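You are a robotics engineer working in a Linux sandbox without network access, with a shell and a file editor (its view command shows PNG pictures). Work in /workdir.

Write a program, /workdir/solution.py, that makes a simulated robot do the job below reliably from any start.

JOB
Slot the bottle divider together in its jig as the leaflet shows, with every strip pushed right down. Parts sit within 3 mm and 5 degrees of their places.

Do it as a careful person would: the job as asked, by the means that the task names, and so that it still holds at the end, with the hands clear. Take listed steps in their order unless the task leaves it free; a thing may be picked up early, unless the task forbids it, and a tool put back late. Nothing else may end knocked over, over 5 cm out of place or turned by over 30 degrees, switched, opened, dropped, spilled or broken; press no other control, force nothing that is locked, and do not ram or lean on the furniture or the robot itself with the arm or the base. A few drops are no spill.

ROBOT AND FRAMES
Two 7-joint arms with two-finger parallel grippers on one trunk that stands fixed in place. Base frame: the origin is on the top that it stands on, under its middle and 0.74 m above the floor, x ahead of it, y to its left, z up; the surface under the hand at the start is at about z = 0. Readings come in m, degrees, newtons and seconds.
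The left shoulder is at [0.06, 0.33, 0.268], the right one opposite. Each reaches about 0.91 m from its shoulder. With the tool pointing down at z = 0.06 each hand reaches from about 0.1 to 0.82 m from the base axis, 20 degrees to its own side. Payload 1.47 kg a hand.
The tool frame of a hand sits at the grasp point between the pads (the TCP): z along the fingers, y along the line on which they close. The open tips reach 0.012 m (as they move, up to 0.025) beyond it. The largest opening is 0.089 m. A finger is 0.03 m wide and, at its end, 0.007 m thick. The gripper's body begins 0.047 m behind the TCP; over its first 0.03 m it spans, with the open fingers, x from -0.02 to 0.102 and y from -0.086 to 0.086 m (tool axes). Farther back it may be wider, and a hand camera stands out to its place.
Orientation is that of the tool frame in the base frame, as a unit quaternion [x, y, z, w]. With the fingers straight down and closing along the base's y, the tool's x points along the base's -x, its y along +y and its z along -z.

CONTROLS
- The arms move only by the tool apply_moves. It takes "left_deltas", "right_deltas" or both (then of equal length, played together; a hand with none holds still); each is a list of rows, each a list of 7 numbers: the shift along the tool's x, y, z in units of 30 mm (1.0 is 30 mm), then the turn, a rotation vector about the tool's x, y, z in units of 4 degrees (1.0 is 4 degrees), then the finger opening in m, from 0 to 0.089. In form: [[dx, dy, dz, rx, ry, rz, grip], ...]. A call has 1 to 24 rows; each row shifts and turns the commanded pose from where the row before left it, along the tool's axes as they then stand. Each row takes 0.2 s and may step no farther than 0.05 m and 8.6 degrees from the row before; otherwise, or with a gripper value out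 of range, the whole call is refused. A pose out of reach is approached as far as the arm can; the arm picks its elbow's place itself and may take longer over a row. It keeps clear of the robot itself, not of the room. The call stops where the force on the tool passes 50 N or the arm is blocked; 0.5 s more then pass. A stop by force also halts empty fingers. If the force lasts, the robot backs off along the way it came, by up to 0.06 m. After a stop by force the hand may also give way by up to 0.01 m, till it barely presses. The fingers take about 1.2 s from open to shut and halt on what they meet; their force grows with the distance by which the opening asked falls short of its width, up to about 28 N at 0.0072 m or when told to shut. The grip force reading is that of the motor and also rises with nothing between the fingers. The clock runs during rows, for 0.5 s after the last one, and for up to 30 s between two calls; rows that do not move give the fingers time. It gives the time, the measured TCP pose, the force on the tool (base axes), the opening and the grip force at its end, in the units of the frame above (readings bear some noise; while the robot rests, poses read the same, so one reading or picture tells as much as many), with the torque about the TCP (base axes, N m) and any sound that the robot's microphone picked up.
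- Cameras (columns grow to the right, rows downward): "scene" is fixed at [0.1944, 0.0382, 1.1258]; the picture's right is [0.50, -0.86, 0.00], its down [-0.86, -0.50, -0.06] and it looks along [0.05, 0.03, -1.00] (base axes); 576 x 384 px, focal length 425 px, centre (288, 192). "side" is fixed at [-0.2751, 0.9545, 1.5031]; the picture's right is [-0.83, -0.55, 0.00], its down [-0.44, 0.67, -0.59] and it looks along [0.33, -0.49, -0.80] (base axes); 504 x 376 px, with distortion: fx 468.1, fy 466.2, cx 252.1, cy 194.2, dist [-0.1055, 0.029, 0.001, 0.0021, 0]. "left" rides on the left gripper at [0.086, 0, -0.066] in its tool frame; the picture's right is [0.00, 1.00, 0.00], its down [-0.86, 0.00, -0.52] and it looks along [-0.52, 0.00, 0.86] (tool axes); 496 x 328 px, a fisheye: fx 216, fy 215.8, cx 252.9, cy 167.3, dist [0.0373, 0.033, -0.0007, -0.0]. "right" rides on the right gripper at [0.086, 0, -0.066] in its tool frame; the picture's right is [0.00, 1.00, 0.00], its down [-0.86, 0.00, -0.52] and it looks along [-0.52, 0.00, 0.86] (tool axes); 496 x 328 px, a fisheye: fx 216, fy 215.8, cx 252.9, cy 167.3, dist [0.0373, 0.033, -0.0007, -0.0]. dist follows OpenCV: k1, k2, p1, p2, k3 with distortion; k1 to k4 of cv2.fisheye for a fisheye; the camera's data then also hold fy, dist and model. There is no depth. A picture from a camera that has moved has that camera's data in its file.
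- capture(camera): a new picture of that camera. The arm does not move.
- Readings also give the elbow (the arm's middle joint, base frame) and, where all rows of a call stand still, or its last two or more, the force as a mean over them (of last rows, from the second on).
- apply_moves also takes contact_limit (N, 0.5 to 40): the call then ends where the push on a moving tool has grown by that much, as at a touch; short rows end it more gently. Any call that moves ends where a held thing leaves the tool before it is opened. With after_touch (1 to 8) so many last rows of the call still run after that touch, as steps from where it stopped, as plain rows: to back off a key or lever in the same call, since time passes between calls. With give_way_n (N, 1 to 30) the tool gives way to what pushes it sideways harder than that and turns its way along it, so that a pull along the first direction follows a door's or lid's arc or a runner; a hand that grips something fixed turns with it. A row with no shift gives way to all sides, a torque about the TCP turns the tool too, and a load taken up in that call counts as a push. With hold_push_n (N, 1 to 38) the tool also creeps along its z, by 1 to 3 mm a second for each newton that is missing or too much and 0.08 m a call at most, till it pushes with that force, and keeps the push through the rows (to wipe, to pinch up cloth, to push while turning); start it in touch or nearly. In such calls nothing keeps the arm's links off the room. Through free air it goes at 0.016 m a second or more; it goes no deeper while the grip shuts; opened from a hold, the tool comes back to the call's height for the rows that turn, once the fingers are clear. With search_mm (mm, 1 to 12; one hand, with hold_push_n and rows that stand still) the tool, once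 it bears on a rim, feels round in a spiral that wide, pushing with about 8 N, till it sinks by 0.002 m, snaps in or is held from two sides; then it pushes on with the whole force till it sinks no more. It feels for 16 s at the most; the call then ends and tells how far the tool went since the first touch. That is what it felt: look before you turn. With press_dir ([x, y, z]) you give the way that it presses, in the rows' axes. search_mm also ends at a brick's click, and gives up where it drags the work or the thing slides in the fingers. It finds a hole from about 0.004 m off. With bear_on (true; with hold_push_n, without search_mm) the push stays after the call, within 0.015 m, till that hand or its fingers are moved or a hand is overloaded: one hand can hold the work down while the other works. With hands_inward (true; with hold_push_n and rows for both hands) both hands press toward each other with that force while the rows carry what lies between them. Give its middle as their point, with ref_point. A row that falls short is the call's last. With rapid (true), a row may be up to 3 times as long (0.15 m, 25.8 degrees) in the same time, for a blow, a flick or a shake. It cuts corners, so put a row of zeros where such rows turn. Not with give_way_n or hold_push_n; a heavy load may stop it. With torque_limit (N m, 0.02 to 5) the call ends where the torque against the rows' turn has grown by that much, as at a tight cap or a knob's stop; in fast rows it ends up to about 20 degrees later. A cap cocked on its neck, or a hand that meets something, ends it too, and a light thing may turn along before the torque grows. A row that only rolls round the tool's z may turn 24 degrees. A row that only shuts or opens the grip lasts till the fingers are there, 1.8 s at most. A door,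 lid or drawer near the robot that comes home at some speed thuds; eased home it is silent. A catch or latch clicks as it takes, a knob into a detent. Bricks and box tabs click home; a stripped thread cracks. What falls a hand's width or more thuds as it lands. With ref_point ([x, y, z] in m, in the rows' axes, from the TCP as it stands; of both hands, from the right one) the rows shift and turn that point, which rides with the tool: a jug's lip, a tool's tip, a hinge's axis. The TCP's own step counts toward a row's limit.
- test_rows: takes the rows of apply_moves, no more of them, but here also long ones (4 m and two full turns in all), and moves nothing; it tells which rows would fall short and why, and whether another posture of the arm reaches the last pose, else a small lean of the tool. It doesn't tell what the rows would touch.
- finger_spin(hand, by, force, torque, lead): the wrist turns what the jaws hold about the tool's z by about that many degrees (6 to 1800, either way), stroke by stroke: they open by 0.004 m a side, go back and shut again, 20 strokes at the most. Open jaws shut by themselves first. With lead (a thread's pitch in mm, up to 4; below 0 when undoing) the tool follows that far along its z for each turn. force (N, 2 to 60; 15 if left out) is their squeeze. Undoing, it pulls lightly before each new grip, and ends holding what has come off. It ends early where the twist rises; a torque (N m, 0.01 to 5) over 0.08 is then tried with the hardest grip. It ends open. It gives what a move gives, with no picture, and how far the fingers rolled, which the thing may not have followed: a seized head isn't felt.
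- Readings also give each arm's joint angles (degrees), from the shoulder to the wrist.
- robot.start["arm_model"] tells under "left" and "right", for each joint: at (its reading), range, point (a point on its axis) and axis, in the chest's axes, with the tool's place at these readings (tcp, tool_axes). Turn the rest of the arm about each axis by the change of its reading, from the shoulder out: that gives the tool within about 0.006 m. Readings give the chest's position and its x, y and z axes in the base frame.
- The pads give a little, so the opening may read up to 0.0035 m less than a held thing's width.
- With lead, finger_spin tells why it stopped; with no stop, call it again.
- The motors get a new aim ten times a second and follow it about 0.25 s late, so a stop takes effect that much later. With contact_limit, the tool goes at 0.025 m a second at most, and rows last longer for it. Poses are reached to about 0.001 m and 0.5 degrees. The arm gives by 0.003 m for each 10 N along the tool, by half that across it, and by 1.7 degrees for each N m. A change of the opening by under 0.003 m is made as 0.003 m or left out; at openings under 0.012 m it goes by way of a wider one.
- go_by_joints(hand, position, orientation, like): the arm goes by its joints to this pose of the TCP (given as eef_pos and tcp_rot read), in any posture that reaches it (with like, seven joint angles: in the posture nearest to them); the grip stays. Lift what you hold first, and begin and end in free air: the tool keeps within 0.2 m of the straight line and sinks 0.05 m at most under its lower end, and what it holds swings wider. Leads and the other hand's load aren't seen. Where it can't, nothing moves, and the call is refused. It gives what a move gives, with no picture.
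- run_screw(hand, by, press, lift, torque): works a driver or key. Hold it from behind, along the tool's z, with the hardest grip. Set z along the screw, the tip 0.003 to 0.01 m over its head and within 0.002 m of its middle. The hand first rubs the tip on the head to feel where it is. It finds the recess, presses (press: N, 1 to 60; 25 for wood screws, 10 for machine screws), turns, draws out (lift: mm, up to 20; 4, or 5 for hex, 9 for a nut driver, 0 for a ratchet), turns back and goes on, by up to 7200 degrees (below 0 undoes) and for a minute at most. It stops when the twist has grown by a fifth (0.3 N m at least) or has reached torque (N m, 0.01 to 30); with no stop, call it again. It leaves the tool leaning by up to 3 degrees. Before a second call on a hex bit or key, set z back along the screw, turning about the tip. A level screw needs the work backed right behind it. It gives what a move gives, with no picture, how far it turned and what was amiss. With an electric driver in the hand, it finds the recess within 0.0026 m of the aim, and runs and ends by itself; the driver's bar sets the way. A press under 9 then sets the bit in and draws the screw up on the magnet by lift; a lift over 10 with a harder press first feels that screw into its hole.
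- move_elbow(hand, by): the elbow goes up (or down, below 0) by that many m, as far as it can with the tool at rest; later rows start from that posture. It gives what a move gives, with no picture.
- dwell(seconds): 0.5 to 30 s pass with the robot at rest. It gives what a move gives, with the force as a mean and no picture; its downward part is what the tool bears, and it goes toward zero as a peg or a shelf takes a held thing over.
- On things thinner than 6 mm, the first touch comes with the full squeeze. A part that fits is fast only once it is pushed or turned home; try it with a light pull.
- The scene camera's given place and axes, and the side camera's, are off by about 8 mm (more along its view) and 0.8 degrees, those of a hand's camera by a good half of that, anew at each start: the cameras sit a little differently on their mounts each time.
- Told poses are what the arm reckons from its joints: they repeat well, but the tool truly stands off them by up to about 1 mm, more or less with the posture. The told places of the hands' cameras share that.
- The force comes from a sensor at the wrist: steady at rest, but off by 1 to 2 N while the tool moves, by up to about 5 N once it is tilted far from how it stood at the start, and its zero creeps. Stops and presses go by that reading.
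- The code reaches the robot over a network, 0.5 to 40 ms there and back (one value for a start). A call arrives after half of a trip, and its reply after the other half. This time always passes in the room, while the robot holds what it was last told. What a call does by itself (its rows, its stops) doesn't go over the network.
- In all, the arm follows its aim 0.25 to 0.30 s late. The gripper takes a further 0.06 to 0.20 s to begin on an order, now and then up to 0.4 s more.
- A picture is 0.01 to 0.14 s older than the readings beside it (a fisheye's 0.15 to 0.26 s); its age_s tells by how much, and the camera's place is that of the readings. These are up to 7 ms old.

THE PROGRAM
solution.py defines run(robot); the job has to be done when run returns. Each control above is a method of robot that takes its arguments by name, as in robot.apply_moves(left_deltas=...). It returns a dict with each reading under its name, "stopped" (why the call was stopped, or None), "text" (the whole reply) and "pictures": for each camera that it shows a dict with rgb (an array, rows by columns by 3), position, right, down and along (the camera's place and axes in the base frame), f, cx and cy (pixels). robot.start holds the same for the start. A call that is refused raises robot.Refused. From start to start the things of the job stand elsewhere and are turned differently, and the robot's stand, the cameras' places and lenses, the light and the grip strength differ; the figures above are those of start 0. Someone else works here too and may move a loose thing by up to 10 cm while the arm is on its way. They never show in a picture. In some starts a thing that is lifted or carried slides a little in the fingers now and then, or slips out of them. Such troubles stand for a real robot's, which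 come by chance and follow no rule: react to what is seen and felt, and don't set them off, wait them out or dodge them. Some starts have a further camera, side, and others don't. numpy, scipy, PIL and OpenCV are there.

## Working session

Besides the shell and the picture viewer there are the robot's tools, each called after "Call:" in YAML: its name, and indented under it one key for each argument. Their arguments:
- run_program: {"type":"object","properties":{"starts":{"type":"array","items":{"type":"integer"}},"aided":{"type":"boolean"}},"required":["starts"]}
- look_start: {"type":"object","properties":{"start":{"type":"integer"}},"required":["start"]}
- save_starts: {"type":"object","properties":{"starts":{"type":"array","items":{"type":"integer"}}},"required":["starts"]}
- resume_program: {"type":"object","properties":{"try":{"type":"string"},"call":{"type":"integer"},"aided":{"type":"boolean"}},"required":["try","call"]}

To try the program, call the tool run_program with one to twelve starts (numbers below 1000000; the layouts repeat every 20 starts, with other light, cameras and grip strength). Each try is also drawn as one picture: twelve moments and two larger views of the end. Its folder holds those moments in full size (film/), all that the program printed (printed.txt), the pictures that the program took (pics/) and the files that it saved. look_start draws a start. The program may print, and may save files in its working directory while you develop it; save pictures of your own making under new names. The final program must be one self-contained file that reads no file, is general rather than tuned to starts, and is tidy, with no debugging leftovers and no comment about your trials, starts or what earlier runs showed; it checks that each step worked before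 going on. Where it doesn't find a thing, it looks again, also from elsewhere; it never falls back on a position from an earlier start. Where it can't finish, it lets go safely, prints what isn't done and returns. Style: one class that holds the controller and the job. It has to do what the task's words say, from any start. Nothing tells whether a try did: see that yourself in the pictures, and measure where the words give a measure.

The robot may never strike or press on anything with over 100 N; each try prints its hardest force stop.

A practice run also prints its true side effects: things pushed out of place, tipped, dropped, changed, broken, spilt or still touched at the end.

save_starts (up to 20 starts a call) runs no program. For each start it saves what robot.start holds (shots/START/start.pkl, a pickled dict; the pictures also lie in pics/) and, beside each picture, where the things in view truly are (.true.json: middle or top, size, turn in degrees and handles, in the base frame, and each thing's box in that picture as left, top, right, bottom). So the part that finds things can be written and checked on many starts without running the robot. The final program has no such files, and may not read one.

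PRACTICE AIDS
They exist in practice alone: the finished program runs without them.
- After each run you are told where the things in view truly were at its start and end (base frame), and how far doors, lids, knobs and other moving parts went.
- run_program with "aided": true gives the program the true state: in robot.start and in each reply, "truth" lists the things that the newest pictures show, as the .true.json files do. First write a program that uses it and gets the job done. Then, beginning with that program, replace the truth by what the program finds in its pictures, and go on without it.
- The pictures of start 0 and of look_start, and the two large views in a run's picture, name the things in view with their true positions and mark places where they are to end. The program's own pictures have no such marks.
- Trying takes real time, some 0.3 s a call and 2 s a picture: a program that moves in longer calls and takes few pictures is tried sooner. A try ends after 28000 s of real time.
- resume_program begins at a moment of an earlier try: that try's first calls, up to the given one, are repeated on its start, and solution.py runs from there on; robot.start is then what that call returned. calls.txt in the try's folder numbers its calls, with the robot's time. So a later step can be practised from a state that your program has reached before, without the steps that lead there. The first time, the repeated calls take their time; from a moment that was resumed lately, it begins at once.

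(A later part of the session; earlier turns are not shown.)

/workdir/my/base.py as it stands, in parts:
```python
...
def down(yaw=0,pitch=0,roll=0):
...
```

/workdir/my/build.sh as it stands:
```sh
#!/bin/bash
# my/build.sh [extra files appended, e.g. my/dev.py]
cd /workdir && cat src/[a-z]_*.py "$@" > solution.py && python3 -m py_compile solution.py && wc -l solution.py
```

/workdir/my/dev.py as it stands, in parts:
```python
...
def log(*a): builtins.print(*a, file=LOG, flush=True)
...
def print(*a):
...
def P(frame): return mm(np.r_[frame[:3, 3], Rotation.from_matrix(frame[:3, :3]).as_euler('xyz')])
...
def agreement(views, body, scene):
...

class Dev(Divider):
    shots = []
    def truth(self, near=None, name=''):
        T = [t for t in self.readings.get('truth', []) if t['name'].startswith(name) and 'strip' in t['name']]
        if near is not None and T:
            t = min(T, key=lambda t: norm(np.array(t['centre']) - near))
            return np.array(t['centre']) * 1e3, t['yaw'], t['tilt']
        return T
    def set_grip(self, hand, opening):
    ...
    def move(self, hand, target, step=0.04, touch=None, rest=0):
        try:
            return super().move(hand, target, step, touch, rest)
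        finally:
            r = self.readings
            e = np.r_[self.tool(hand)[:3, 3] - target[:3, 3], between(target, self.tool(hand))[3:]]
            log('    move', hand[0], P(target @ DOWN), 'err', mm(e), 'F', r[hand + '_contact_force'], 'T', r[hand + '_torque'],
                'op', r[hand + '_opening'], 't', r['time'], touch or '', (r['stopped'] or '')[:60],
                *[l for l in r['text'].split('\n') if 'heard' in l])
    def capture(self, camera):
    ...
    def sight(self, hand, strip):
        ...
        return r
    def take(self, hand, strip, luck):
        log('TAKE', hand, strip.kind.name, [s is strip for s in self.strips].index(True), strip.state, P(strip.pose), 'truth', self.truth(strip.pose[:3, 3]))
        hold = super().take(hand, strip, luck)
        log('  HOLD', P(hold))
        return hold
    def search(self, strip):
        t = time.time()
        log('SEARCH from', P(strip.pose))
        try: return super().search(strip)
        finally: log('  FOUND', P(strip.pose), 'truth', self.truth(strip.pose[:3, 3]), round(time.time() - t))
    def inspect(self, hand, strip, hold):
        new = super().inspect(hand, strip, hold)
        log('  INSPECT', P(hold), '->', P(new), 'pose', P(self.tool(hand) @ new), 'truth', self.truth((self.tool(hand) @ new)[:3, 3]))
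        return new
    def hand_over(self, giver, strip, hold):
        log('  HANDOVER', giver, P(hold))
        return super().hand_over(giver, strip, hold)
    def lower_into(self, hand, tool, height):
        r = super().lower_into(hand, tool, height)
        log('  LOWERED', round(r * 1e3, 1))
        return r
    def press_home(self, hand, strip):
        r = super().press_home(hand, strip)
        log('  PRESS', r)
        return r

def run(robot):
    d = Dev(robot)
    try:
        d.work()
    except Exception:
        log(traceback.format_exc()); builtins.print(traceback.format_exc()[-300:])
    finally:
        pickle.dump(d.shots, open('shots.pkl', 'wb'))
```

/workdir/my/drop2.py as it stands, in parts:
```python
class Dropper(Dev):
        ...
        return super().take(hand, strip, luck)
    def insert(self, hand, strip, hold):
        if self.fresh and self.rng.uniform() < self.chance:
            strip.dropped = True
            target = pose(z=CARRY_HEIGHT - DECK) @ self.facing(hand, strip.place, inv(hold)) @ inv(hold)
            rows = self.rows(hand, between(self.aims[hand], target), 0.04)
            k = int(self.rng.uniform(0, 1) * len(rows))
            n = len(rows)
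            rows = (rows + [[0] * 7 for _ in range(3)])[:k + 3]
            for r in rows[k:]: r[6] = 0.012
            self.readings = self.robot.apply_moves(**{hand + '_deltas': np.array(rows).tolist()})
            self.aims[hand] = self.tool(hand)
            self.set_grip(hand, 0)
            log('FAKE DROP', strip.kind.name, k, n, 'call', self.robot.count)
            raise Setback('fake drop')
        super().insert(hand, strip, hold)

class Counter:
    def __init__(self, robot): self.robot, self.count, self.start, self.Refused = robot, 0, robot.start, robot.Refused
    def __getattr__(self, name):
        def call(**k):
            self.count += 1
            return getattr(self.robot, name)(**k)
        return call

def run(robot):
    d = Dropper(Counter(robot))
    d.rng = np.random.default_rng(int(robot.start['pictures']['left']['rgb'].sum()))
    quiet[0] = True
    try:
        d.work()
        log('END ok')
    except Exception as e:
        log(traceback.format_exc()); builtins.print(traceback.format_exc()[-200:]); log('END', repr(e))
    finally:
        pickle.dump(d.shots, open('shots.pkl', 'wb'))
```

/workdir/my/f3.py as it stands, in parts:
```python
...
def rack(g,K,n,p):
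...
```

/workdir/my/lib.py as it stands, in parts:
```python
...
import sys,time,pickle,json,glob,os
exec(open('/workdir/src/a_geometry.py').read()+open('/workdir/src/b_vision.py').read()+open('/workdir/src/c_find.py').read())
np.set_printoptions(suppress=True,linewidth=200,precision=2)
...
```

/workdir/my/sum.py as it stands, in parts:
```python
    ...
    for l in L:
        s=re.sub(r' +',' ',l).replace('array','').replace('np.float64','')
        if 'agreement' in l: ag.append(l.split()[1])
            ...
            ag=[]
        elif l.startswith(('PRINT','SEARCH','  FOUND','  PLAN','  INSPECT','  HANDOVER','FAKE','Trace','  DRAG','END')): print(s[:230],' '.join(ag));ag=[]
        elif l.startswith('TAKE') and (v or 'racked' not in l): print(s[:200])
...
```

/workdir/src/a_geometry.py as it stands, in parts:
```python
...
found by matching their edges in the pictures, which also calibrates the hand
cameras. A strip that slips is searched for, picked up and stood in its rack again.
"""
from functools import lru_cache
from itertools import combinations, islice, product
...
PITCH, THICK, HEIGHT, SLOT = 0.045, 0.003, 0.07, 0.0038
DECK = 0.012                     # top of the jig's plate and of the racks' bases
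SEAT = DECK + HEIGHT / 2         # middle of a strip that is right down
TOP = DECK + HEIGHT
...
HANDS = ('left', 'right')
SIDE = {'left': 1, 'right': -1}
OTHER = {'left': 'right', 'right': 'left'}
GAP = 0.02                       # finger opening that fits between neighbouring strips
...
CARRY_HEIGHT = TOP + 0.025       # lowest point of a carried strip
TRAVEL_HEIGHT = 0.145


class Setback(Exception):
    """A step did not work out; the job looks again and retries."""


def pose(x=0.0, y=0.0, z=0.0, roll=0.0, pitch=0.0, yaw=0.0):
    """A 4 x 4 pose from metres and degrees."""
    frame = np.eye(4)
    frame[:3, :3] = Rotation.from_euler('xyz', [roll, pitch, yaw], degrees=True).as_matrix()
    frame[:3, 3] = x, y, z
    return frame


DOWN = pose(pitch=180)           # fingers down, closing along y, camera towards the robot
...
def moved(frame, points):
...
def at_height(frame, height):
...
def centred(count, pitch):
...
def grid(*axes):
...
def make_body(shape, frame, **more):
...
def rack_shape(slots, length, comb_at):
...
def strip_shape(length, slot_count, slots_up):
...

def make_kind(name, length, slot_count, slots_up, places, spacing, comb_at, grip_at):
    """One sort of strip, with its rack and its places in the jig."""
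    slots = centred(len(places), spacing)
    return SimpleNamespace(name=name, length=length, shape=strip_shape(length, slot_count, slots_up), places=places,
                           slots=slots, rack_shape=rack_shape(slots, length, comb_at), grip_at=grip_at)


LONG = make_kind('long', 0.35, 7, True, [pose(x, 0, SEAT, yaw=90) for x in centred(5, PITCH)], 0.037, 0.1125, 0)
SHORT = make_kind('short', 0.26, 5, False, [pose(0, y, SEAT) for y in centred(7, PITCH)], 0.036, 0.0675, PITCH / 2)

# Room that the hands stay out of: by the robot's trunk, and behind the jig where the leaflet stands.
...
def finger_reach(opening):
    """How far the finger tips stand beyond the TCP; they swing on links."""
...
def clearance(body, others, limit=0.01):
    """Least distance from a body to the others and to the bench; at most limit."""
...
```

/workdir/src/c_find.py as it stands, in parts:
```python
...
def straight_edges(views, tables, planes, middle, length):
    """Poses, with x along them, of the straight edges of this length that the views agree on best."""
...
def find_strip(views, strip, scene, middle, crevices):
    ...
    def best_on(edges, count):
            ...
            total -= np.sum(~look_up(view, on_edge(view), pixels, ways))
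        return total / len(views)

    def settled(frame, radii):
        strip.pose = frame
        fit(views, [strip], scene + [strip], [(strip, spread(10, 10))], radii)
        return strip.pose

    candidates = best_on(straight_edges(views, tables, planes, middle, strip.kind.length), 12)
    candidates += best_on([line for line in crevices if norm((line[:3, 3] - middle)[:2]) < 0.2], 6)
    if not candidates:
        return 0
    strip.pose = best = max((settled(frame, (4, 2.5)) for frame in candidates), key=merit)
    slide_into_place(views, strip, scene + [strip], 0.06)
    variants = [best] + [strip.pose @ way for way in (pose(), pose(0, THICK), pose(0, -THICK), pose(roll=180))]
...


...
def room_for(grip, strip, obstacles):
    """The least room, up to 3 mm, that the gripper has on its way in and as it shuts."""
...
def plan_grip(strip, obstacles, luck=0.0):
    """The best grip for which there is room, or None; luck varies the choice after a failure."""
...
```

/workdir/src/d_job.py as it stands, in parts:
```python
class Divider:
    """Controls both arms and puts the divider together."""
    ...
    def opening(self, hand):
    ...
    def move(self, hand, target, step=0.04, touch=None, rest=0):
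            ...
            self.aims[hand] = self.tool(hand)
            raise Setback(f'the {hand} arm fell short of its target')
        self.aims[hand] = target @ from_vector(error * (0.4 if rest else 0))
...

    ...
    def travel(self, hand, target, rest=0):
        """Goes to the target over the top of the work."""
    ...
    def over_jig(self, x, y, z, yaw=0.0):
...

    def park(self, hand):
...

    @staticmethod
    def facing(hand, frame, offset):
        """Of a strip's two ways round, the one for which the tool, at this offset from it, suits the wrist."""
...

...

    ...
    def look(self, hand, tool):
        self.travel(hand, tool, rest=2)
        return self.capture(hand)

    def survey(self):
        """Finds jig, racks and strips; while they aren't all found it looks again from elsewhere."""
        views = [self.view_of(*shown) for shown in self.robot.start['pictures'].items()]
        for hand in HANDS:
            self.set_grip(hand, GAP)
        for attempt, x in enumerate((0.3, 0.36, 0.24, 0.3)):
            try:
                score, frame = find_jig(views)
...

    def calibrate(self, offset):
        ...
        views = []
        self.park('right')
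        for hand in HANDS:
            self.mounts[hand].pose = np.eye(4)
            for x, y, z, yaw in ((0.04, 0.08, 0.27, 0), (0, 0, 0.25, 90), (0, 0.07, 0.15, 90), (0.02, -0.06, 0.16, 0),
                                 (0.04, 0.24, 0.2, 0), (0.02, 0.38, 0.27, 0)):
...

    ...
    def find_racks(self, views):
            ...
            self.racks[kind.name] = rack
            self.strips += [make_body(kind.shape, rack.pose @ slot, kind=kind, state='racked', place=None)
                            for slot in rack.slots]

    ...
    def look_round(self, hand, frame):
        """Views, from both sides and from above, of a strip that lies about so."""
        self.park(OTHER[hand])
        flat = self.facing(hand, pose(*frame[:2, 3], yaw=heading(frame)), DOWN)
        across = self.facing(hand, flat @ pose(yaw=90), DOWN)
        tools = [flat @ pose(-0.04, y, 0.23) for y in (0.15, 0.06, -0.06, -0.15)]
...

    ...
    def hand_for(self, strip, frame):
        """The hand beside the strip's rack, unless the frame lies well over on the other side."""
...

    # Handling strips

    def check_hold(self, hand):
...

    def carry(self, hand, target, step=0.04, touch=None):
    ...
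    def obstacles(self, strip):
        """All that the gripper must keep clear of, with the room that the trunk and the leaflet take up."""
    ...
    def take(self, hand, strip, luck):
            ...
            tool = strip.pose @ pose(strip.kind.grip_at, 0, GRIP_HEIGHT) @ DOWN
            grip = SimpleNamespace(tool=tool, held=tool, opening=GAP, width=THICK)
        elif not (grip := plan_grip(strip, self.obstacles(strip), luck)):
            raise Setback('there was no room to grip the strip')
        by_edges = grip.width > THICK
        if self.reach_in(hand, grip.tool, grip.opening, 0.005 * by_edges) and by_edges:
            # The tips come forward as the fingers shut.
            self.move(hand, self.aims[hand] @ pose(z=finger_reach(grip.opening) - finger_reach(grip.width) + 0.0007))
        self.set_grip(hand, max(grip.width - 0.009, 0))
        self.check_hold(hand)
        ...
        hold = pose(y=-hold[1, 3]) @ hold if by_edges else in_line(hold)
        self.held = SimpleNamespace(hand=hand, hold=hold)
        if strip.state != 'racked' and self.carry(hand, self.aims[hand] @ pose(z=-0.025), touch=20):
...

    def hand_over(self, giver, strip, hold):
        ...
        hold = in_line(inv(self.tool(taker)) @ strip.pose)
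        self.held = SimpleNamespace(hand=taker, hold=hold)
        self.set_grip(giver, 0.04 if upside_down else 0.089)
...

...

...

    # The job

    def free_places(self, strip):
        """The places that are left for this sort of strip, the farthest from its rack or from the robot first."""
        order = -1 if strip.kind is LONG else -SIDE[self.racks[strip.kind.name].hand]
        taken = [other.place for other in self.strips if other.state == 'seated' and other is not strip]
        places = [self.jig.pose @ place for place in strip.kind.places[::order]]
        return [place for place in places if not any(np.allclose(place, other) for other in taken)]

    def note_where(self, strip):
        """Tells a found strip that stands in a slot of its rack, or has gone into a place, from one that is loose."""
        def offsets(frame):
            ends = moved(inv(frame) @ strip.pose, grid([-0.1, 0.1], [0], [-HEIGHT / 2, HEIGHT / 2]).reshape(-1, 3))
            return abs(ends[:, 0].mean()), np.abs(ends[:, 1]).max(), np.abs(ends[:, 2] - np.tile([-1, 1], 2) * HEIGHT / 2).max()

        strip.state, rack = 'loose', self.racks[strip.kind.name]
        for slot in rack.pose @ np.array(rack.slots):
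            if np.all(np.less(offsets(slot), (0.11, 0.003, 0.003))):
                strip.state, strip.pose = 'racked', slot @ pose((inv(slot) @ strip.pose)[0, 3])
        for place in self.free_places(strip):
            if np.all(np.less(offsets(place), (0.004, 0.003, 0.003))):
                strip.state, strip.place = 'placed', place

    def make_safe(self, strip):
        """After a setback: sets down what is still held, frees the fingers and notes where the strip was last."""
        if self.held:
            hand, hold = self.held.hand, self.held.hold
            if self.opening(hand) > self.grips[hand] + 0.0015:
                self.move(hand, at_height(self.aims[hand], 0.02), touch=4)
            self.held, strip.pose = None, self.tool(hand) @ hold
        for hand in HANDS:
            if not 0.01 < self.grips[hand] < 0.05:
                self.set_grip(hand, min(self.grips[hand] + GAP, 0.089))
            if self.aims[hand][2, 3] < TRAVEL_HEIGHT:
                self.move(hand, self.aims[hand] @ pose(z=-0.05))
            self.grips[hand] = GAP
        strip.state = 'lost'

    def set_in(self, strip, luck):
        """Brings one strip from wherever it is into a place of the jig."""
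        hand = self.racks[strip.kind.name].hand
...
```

```bash
cd /workdir && python3 - <<'E'
s=open('src/a_geometry.py').read()
s=s.replace("""cameras. A strip that slips is searched for, picked up and stood in its rack again.
""","""cameras. A strip that slips is searched for, picked up as it lies and, where
need be, passed to the other hand to get it upright.
""")
s=s.replace("""TRAVEL_HEIGHT = 0.145
""","""TRAVEL_HEIGHT = 0.145
POSTURE = [60, -40, -32, 125, -22, 90, -145]         # joint angles with the elbow out and room for the wrist to turn
""")
s=s.replace('''    """A step did not work out; the job looks again and retries."""
''','''    """A step did not work out; the job looks again and retries."""


class OutOfReach(Setback):
    """An arm fell short of its target."""


class InTheWay(Setback):
    """A strip can't be handled until another one has been moved."""
''')
s=s.replace('''def make_kind(name, length, slot_count, slots_up, places, spacing, comb_at, grip_at):
    """One sort of strip, with its rack and its places in the jig."""
    slots = centred(len(places), spacing)
    return SimpleNamespace(name=name, length=length, shape=strip_shape(length, slot_count, slots_up), places=places,
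                           slots=slots, rack_shape=rack_shape(slots, length, comb_at), grip_at=grip_at)


LONG = make_kind('long', 0.35, 7, True, [pose(x, 0, SEAT, yaw=90) for x in centred(5, PITCH)], 0.037, 0.1125, 0)
SHORT = make_kind('short', 0.26, 5, False, [pose(0, y, SEAT) for y in centred(7, PITCH)], 0.036, 0.0675, PITCH / 2)
''','''def make_kind(name, length, slot_count, slots_up, places, spacing, comb_at, **handling):
    """One sort of strip, with its rack and its places in the jig."""
    slots = centred(len(places), spacing)
    return SimpleNamespace(name=name, length=length, shape=strip_shape(length, slot_count, slots_up), places=places,
                           slots=slots, rack_shape=rack_shape(slots, length, comb_at), **handling)


# A strip is gripped grip_at from its middle. It meets nothing higher than clear above its seat,
# and lower than guided the slots keep it in its place.
LONG = make_kind('long', 0.35, 7, True, [pose(x, 0, SEAT, yaw=90) for x in centred(5, PITCH)], 0.037, 0.1125,
                 grip_at=0, clear=0.05, guided=0.021)
SHORT = make_kind('short', 0.26, 5, False, [pose(0, y, SEAT) for y in centred(7, PITCH)], 0.036, 0.0675,
                  grip_at=PITCH / 2, clear=0.082, guided=0.045)
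''')
open('src/a_geometry.py','w').write(s)

s=open('src/c_find.py').read()
s=s.replace('''    candidates = best_on(straight_edges(views, tables, planes, middle, strip.kind.length), 12)
    candidates += best_on([line for line in crevices if norm((line[:3, 3] - middle)[:2]) < 0.2], 6)
    if not candidates:
        return 0
''','''    candidates = [strip.pose, *best_on(straight_edges(views, tables, planes, middle, strip.kind.length), 12),
                  *best_on([line for line in crevices if norm((line[:3, 3] - middle)[:2]) < 0.2], 6)]
''')
open('src/c_find.py','w').write(s)

s=open('src/d_job.py').read()
s=s.replace("raise Setback(f'the {hand} arm fell short of its target')","raise OutOfReach(f'the {hand} arm fell short of its target')")
s=s.replace('''    @staticmethod
    def facing(''','''    def unwind(self, hand):
        """Takes the empty hand up high and its arm into the posture from which it reaches all of the work."""
        with suppress(OutOfReach):
            self.travel(hand, at_height(self.aims[hand], 0.36))
        with suppress(self.robot.Refused):
            self.readings = self.robot.go_by_joints(hand=hand, position=[0.35, 0.3 * SIDE[hand], 0.36],
                                                    orientation=[0.0, 1.0, 0.0, 0.0], like=POSTURE)
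        self.aims[hand] = self.tool(hand)

    @staticmethod
    def facing(''')
s=s.replace('''        self.travel(hand, tool, rest=2)
        return self.capture(hand)
''','''        with suppress(OutOfReach):
            self.travel(hand, tool, rest=2)
        return self.capture(hand)
''')
s=s.replace('''        for hand in HANDS:
            self.set_grip(hand, GAP)
        for attempt, x in''','''        for hand in HANDS:
            self.grips[hand] = GAP
            self.unwind(hand)
        for attempt, x in''')
s=s.replace('''        self.park('right')
        for hand in HANDS:
            self.mounts[hand].pose = np.eye(4)
''','''        for hand in HANDS:
            self.park(OTHER[hand])
            self.mounts[hand].pose = np.eye(4)
''')
s=s.replace('''            self.strips += [make_body(kind.shape, rack.pose @ slot, kind=kind, state='racked', place=None)
                            for slot in rack.slots]''','''            self.strips += [make_body(kind.shape, rack.pose @ slot, kind=kind, state='racked', place=None,
                                      setbacks=0, waits=0, stuck=False) for slot in rack.slots]''')
a=s.index("    def search(self, strip):");b=s.index("    def inspect(")
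s=s[:a]+'''    def search(self, strip):
        """Looks for a strip where it was last, then all over the bench."""
        scene = self.scene(without=strip)
        crevices = [self.jig.pose @ pose(0, side * y, 0.001) for side in (-1, 1) for y in 0.208 + centred(6, 0.005)]
        elsewhere = [self.jig.pose @ pose(np.random.uniform(-0.04, 0.08), y) for y in centred(5, 0.21)]
        for frame in [strip.pose] + sorted(elsewhere, key=lambda spot: norm(spot[:3, 3] - strip.pose[:3, 3])):
            views = self.look_round(self.hand_for(strip, frame), frame)
            merit = find_strip(views, strip, scene, frame[:3, 3], crevices)
            well_seen = norm((strip.pose - frame)[:2, 3]) < 0.03 and abs(strip.pose[:3, 0] @ frame[:3, 0]) > 0.95
            if merit > 15 and not (well_seen and merit > 50):
                views += self.look_round(self.hand_for(strip, strip.pose), strip.pose @ pose(0.02))
                merit = find_strip(views, strip, scene, strip.pose[:3, 3], crevices)
            if merit > 25 and agreement(views, strip, scene + [strip])[0] > 0.65:
                return
        raise Setback('it is nowhere to be seen')

'''+s[b:]
s=s.replace('''        self.park(OTHER[hand])
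        flat = self.facing(''','''        self.park(OTHER[hand])
        self.unwind(hand)
        flat = self.facing(''')
s=s.replace('''    # Handling strips
''','''    def review(self):
        """Looks the work over; a strip that no longer seems to sit right is checked again."""
        hand = self.racks['short'].hand
        self.park(OTHER[hand])
        views = [self.look(hand, self.over_jig(x, y * SIDE[hand], 0.2, yaw * SIDE[hand]))
                 for x, y, yaw in ((0.06, -0.08, 0), (-0.04, 0.1, 0), (0.08, 0, 90))]
        for strip in self.strips:
            if strip.state == 'seated' and agreement(views, strip, self.scene())[0] < 0.6:
                strip.state = 'placed'

    # Handling strips
''')
s=s.replace('''            grip = SimpleNamespace(tool=tool, held=tool, opening=GAP, width=THICK)
        elif not (grip := plan_grip(strip, self.obstacles(strip), luck)):
            raise Setback('there was no room to grip the strip')
''','''            grip = SimpleNamespace(tool=tool, held=tool, opening=GAP, width=THICK)
            if room_for(grip, strip, [other for other in self.strips if other.state == 'loose']) < 0.001:
                grip = None
        else:
            grip = plan_grip(strip, self.obstacles(strip), luck=min(strip.setbacks // 2, 2))
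        if not grip:
            raise InTheWay('there is no room to grip it')
''')
s=s.replace("def take(self, hand, strip, luck):","def take(self, hand, strip):")
a=s.index("    def insert(self, hand, strip, hold):");b=s.index("    # The job")
s=s[:a]+'''    def insert(self, hand, strip, hold):
        """Carries the strip to its place, lowers it in and lets go. If it won't go in, its hold is measured anew."""
        for last_try in (False, True):
            tool = self.facing(hand, strip.place, inv(hold)) @ inv(hold)
            above = pose(z=CARRY_HEIGHT - DECK) @ tool
            self.carry(hand, above)
            height = self.lower_into(hand, tool, strip.kind.clear)
            if height < strip.kind.guided or last_try:
                break
            self.carry(hand, above, 0.02)
            hold = self.held.hold = self.inspect(hand, strip, hold)
        self.set_grip(hand, GAP)
        self.held, strip.pose, strip.stuck = None, pose(z=max(height - 0.009, 0)) @ strip.place, False
        self.move(hand, pose(z=0.06) @ self.aims[hand])
        if height > 0.021:
            raise Setback('it did not go right in')

    def press(self, hand, strip, along):
        """Pushes a spot of the strip down with shut fingers and tells by their height whether it is right down."""
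        spot = strip.place @ pose(along)
        tips = pose(z=HEIGHT / 2 + finger_reach(0), yaw=20 * SIDE[hand])
        tool = self.facing(hand, spot, DOWN) @ tips @ DOWN
        self.travel(hand, pose(z=0.035 + max(moved(strip.pose, strip.shape.points)[:, 2].max() - TOP, 0)) @ tool)
        self.set_grip(hand, 0)
        for force in (6, 15):
            touched = self.move(hand, pose(z=-0.008) @ tool, 0.004, touch=force)
            height = self.tool(hand)[2, 3] - tool[2, 3]
            if height < 0.0015:
                break
        self.move(hand, pose(z=0.04) @ self.aims[hand])
        self.grips[hand] = GAP
        return touched and abs(height) < 0.002

    def confirm(self, hand, strip):
        """Presses the strip home, its higher end first, and checks by touch and by sight that it sits in its place."""
        middle = PITCH / 2 - strip.kind.grip_at
        slope = strip.pose[2, 0] * np.sign(strip.pose[:3, 0] @ strip.place[:3, 0])
        if abs(slope) > 0.02:
            self.press(hand, strip, np.sign(slope) * (middle + 2 * PITCH))
        strip.stuck = not self.press(hand, strip, middle)
        strip.pose, strip.state = strip.place, 'seated'
        if strip.stuck or not self.sight(hand, strip) or norm((strip.pose - strip.place)[:3, 3]) > 0.003:
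            raise Setback('it is not right down in its place')

'''+s[b:]
a=s.index("    # The job")
s=s[:a]+'''    # The job

    def free_places(self, strip):
        """The places that are left for this sort of strip, the farthest from the robot or from its rack first."""
        order = -1 if strip.kind is LONG else SIDE[self.racks['short'].hand]
        taken = [other.place for other in self.strips if other.state in ('placed', 'seated') and other is not strip]
        places = [self.jig.pose @ place for place in strip.kind.places[::order]]
        return [place for place in places if not any(np.allclose(place, other) for other in taken)]

    def uncovered(self, strip, frame):
        """Whether no loose strip lies in or over the room that this one takes up in that pose."""
        loose = [other for other in self.strips if other.state == 'loose' and other is not strip]
        lifted = [make_body(strip.shape, pose(z=height) @ frame) for height in np.arange(0, HEIGHT, 0.004)]
        return all(clearance(body, loose) > 0.002 for body in lifted)

    def note_where(self, strip):
        """Tells a found strip that stands in a slot of its rack, or has gone into a place, from one that is loose."""
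        def within(frame, *limits):
            corners = grid([-0.1, 0.1], [0], [-HEIGHT / 2, HEIGHT / 2]).reshape(-1, 3)
            x, y, z = moved(inv(frame) @ strip.pose, corners).T
            return np.all(np.less((abs(x.mean()), np.abs(y).max(), np.abs(z - corners[:, 2]).max()), limits))

        strip.state, rack = 'loose', self.racks[strip.kind.name]
        for slot in rack.pose @ np.array(rack.slots):
            if within(slot, 0.11, 0.003, 0.003):
                strip.state, strip.pose = 'racked', slot @ pose((inv(slot) @ strip.pose)[0, 3])
        for place in self.free_places(strip):
            if within(place, 0.005, 0.004, 0.003 if strip.stuck else strip.kind.guided):
                strip.state, strip.place = 'placed', place

    def let_go(self):
        """Sets down what is still held and takes both hands out of the way."""
        holder = self.held and self.held.hand
        for hand in sorted(HANDS, key=lambda hand: hand == holder):
            with suppress(Setback):
                if hand == holder and self.opening(hand) > self.grips[hand] + 0.0015:
                    self.move(hand, at_height(self.aims[hand], 0.02), touch=4)
            if hand == holder:
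                self.held.strip.pose = self.tool(hand) @ self.held.hold
            if not 0.01 < self.grips[hand] < 0.05:
                self.set_grip(hand, min(self.grips[hand] + GAP, 0.089))
            with suppress(Setback):
                self.move(hand, self.aims[hand] @ pose(z=-0.06))
            self.grips[hand] = GAP
            with suppress(Setback):
                self.unwind(hand)
        self.held = None

    def set_in(self, strip):
        """Brings one strip from wherever it is into a place of the jig."""
        hand = self.racks[strip.kind.name].hand
        self.park(OTHER[hand])
        if strip.state in ('lost', 'loose') or strip.state == 'racked' and not self.sight(hand, strip):
            strip.state = 'lost'
            self.search(strip)
            self.note_where(strip)
            if strip.state == 'racked' and not self.sight(hand, strip):
                strip.state = 'loose'
            hand = self.hand_for(strip, strip.pose)
            self.park(OTHER[hand])
        if strip.state != 'placed':
            strip.place = next((place for place in self.free_places(strip) if self.uncovered(strip, place)), None)
            if strip.place is None or strip.state == 'racked' and not self.uncovered(strip, strip.pose):
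                raise InTheWay('another strip lies in its way')
            hold = self.take(hand, strip)
            if hold[2, 2] > -0.8:
                hand, hold = self.hand_over(hand, strip, hold)
            if strip.state == 'loose':
                hold = self.held.hold = self.inspect(hand, strip, hold)
            self.insert(hand, strip, hold)
        self.confirm(hand, strip)

    def unfinished(self):
        return [strip for strip in self.strips if strip.state != 'seated']

    def work(self):
        """Puts in the long strips, then the short ones; one that has gone astray comes first unless it has to wait."""
        self.survey()
        while self.unfinished():
            strip = min(self.unfinished(), key=lambda one: (one.kind is SHORT, one.waits, one.state == 'racked'))
            if strip.setbacks > 8:
                raise Setback(f'a {strip.kind.name} strip could not be put in')
            checked_again = strip.state == 'placed'
            try:
                self.set_in(strip)
                for other in self.strips:
                    other.waits = 0
                if not checked_again and (strip.setbacks or not self.unfinished()):
                    self.review()
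            except Setback as setback:
                print(f'Setback with a {strip.kind.name} strip: {setback}.')
                strip.setbacks += 1
                if isinstance(setback, InTheWay):
                    strip.waits += 1
                else:
                    strip.state = 'lost'
                    self.let_go()
        for hand in HANDS:
            self.park(hand)

    def run(self):
        try:
            self.work()
            print('The divider is together, with every strip right down.')
        except (Setback, self.robot.Refused) as problem:
            with suppress(self.robot.Refused):
                self.let_go()
            seated = [strip.kind for strip in self.strips if strip.state == 'seated']
            missing = ' and '.join(f'{len(kind.places) - seated.count(kind)} {kind.name}' for kind in (LONG, SHORT))
            print(f'Not finished: {problem}. {missing} strips are not in their places.')


def run(robot):
    Divider(robot).run()
'''
s=s.replace("self.held = SimpleNamespace(hand=hand, hold=hold)","self.held = SimpleNamespace(hand=hand, strip=strip, hold=hold)")
s=s.replace("self.held = SimpleNamespace(hand=taker, hold=hold)","self.held = SimpleNamespace(hand=taker, strip=strip, hold=hold)")
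s=s.replace("seated = [strip.kind for strip","seated = [strip.kind.name for strip").replace("seated.count(kind)}","seated.count(kind.name)}")
open('src/d_job.py','w').write(s)
s=open('src/a_geometry.py').read()
s=s.replace("from functools import lru_cache","from contextlib import suppress\nfrom functools import lru_cache")
open('src/a_geometry.py','w').write(s)

s=open('my/dev.py').read()
s=s.replace("def take(self, hand, strip, luck):","def take(self, hand, strip):").replace("super().take(hand, strip, luck)","super().take(hand, strip)")
s=s.replace("""    def press_home(self, hand, strip):
        r = super().press_home(hand, strip)
        log('  PRESS', r)
        return r
""","""    def press(self, hand, strip, along):
        r = super().press(hand, strip, along)
        log('  PRESS', r, along)
        return r
    def unwind(self, hand):
        super().unwind(hand)
        log('    unwind', hand, P(self.tool(hand) @ DOWN), self.readings[hand + '_joint angles'], self.readings['time'], self.readings['stopped'])
    def review(self):
        super().review()
        log('  REVIEW', ''.join(s.state[0] for s in self.strips))
""")
s=s.replace("'op', r[hand + '_opening'],","'J', np.round(r[hand + '_joint angles']).astype(int).tolist(), 'op', r[hand + '_opening'],")
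s=s.replace("class Dev(Divider):","""_find_strip = find_strip
def find_strip(views, strip, *a):
    m = _find_strip(views, strip, *a)
    log('  MERIT %.0f' % m, len(views), P(strip.pose))
    return m

class Dev(Divider):""")
s=s.replace("        d.work()\n","        d.run()\n")
open('my/dev.py','w').write(s)
s=open('my/drop2.py').read()
s=s.replace("def take(self, hand, strip, luck):","def take(self, hand, strip):").replace("super().take(hand, strip, luck)","super().take(hand, strip)")
s=s.replace("        d.work()\n        log('END ok')","        d.run()\n        builtins.print(''.join(s.state[0] for s in d.strips))")
open('my/drop2.py','w').write(s)
s=open('my/sum.py').read()
s=s.replace("'  DRAG',","'  REVIEW','  MERIT',")
s=s.replace("print(s[:230],' '.join(ag));ag=[]","print(s[:230],' '.join(ag if 'REVIEW' in l else ag[-1:]));ag=[]")
s=s.replace(".replace('np.float64','')",".replace('np.float64','').replace('(','').replace(')','')")
s=s.replace("elif l.startswith(('PRINT','SEARCH',","elif 'fake drop' in l: pass\n        elif l.startswith(('PRINT',")
open('my/sum.py','w').write(s)
E
my/build.sh my/dev.py my/drop2.py; python3 -m pyflakes solution.py 2>&1 | head
```

```text
1463 solution.py
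python3.13: No module named pyflakes
```

```bash
cd /workdir && ls && wc -l src/*.py my/*.py && cat my/build.sh
```

```text
__pycache__
my
pics
runs
shots
solution.py
src
start0
   270 src/a_geometry.py
   223 src/b_vision.py
   306 src/c_find.py
   508 src/d_job.py
    44 my/base.py
    33 my/cam.py
    24 my/cases.py
   112 my/dev.py
    43 my/drop1.py
    44 my/drop2.py
    23 my/e1.py
    25 my/e2.py
    53 my/e3.py
    53 my/e4.py
    45 my/e5.py
    37 my/f1.py
    48 my/f2.py
    81 my/f3.py
    89 my/fit.py
    13 my/g1.py
     3 my/g2.py
    27 my/lib.py
    12 my/mont.py
    25 my/o1.py
    10 my/o2.py
     5 my/show.py
    20 my/sum.py
    22 my/t1.py
    15 my/t2.py
     9 my/t3.py
    16 my/t4.py
    10 my/t5.py
    10 my/t6.py
    18 my/t7.py
    11 my/t8.py
    18 my/t9.py
  2305 total
#!/bin/bash
# my/build.sh [extra files appended, e.g. my/dev.py]
cd /workdir && cat src/[a-z]_*.py "$@" > solution.py && python3 -m py_compile solution.py && wc -l solution.py
```

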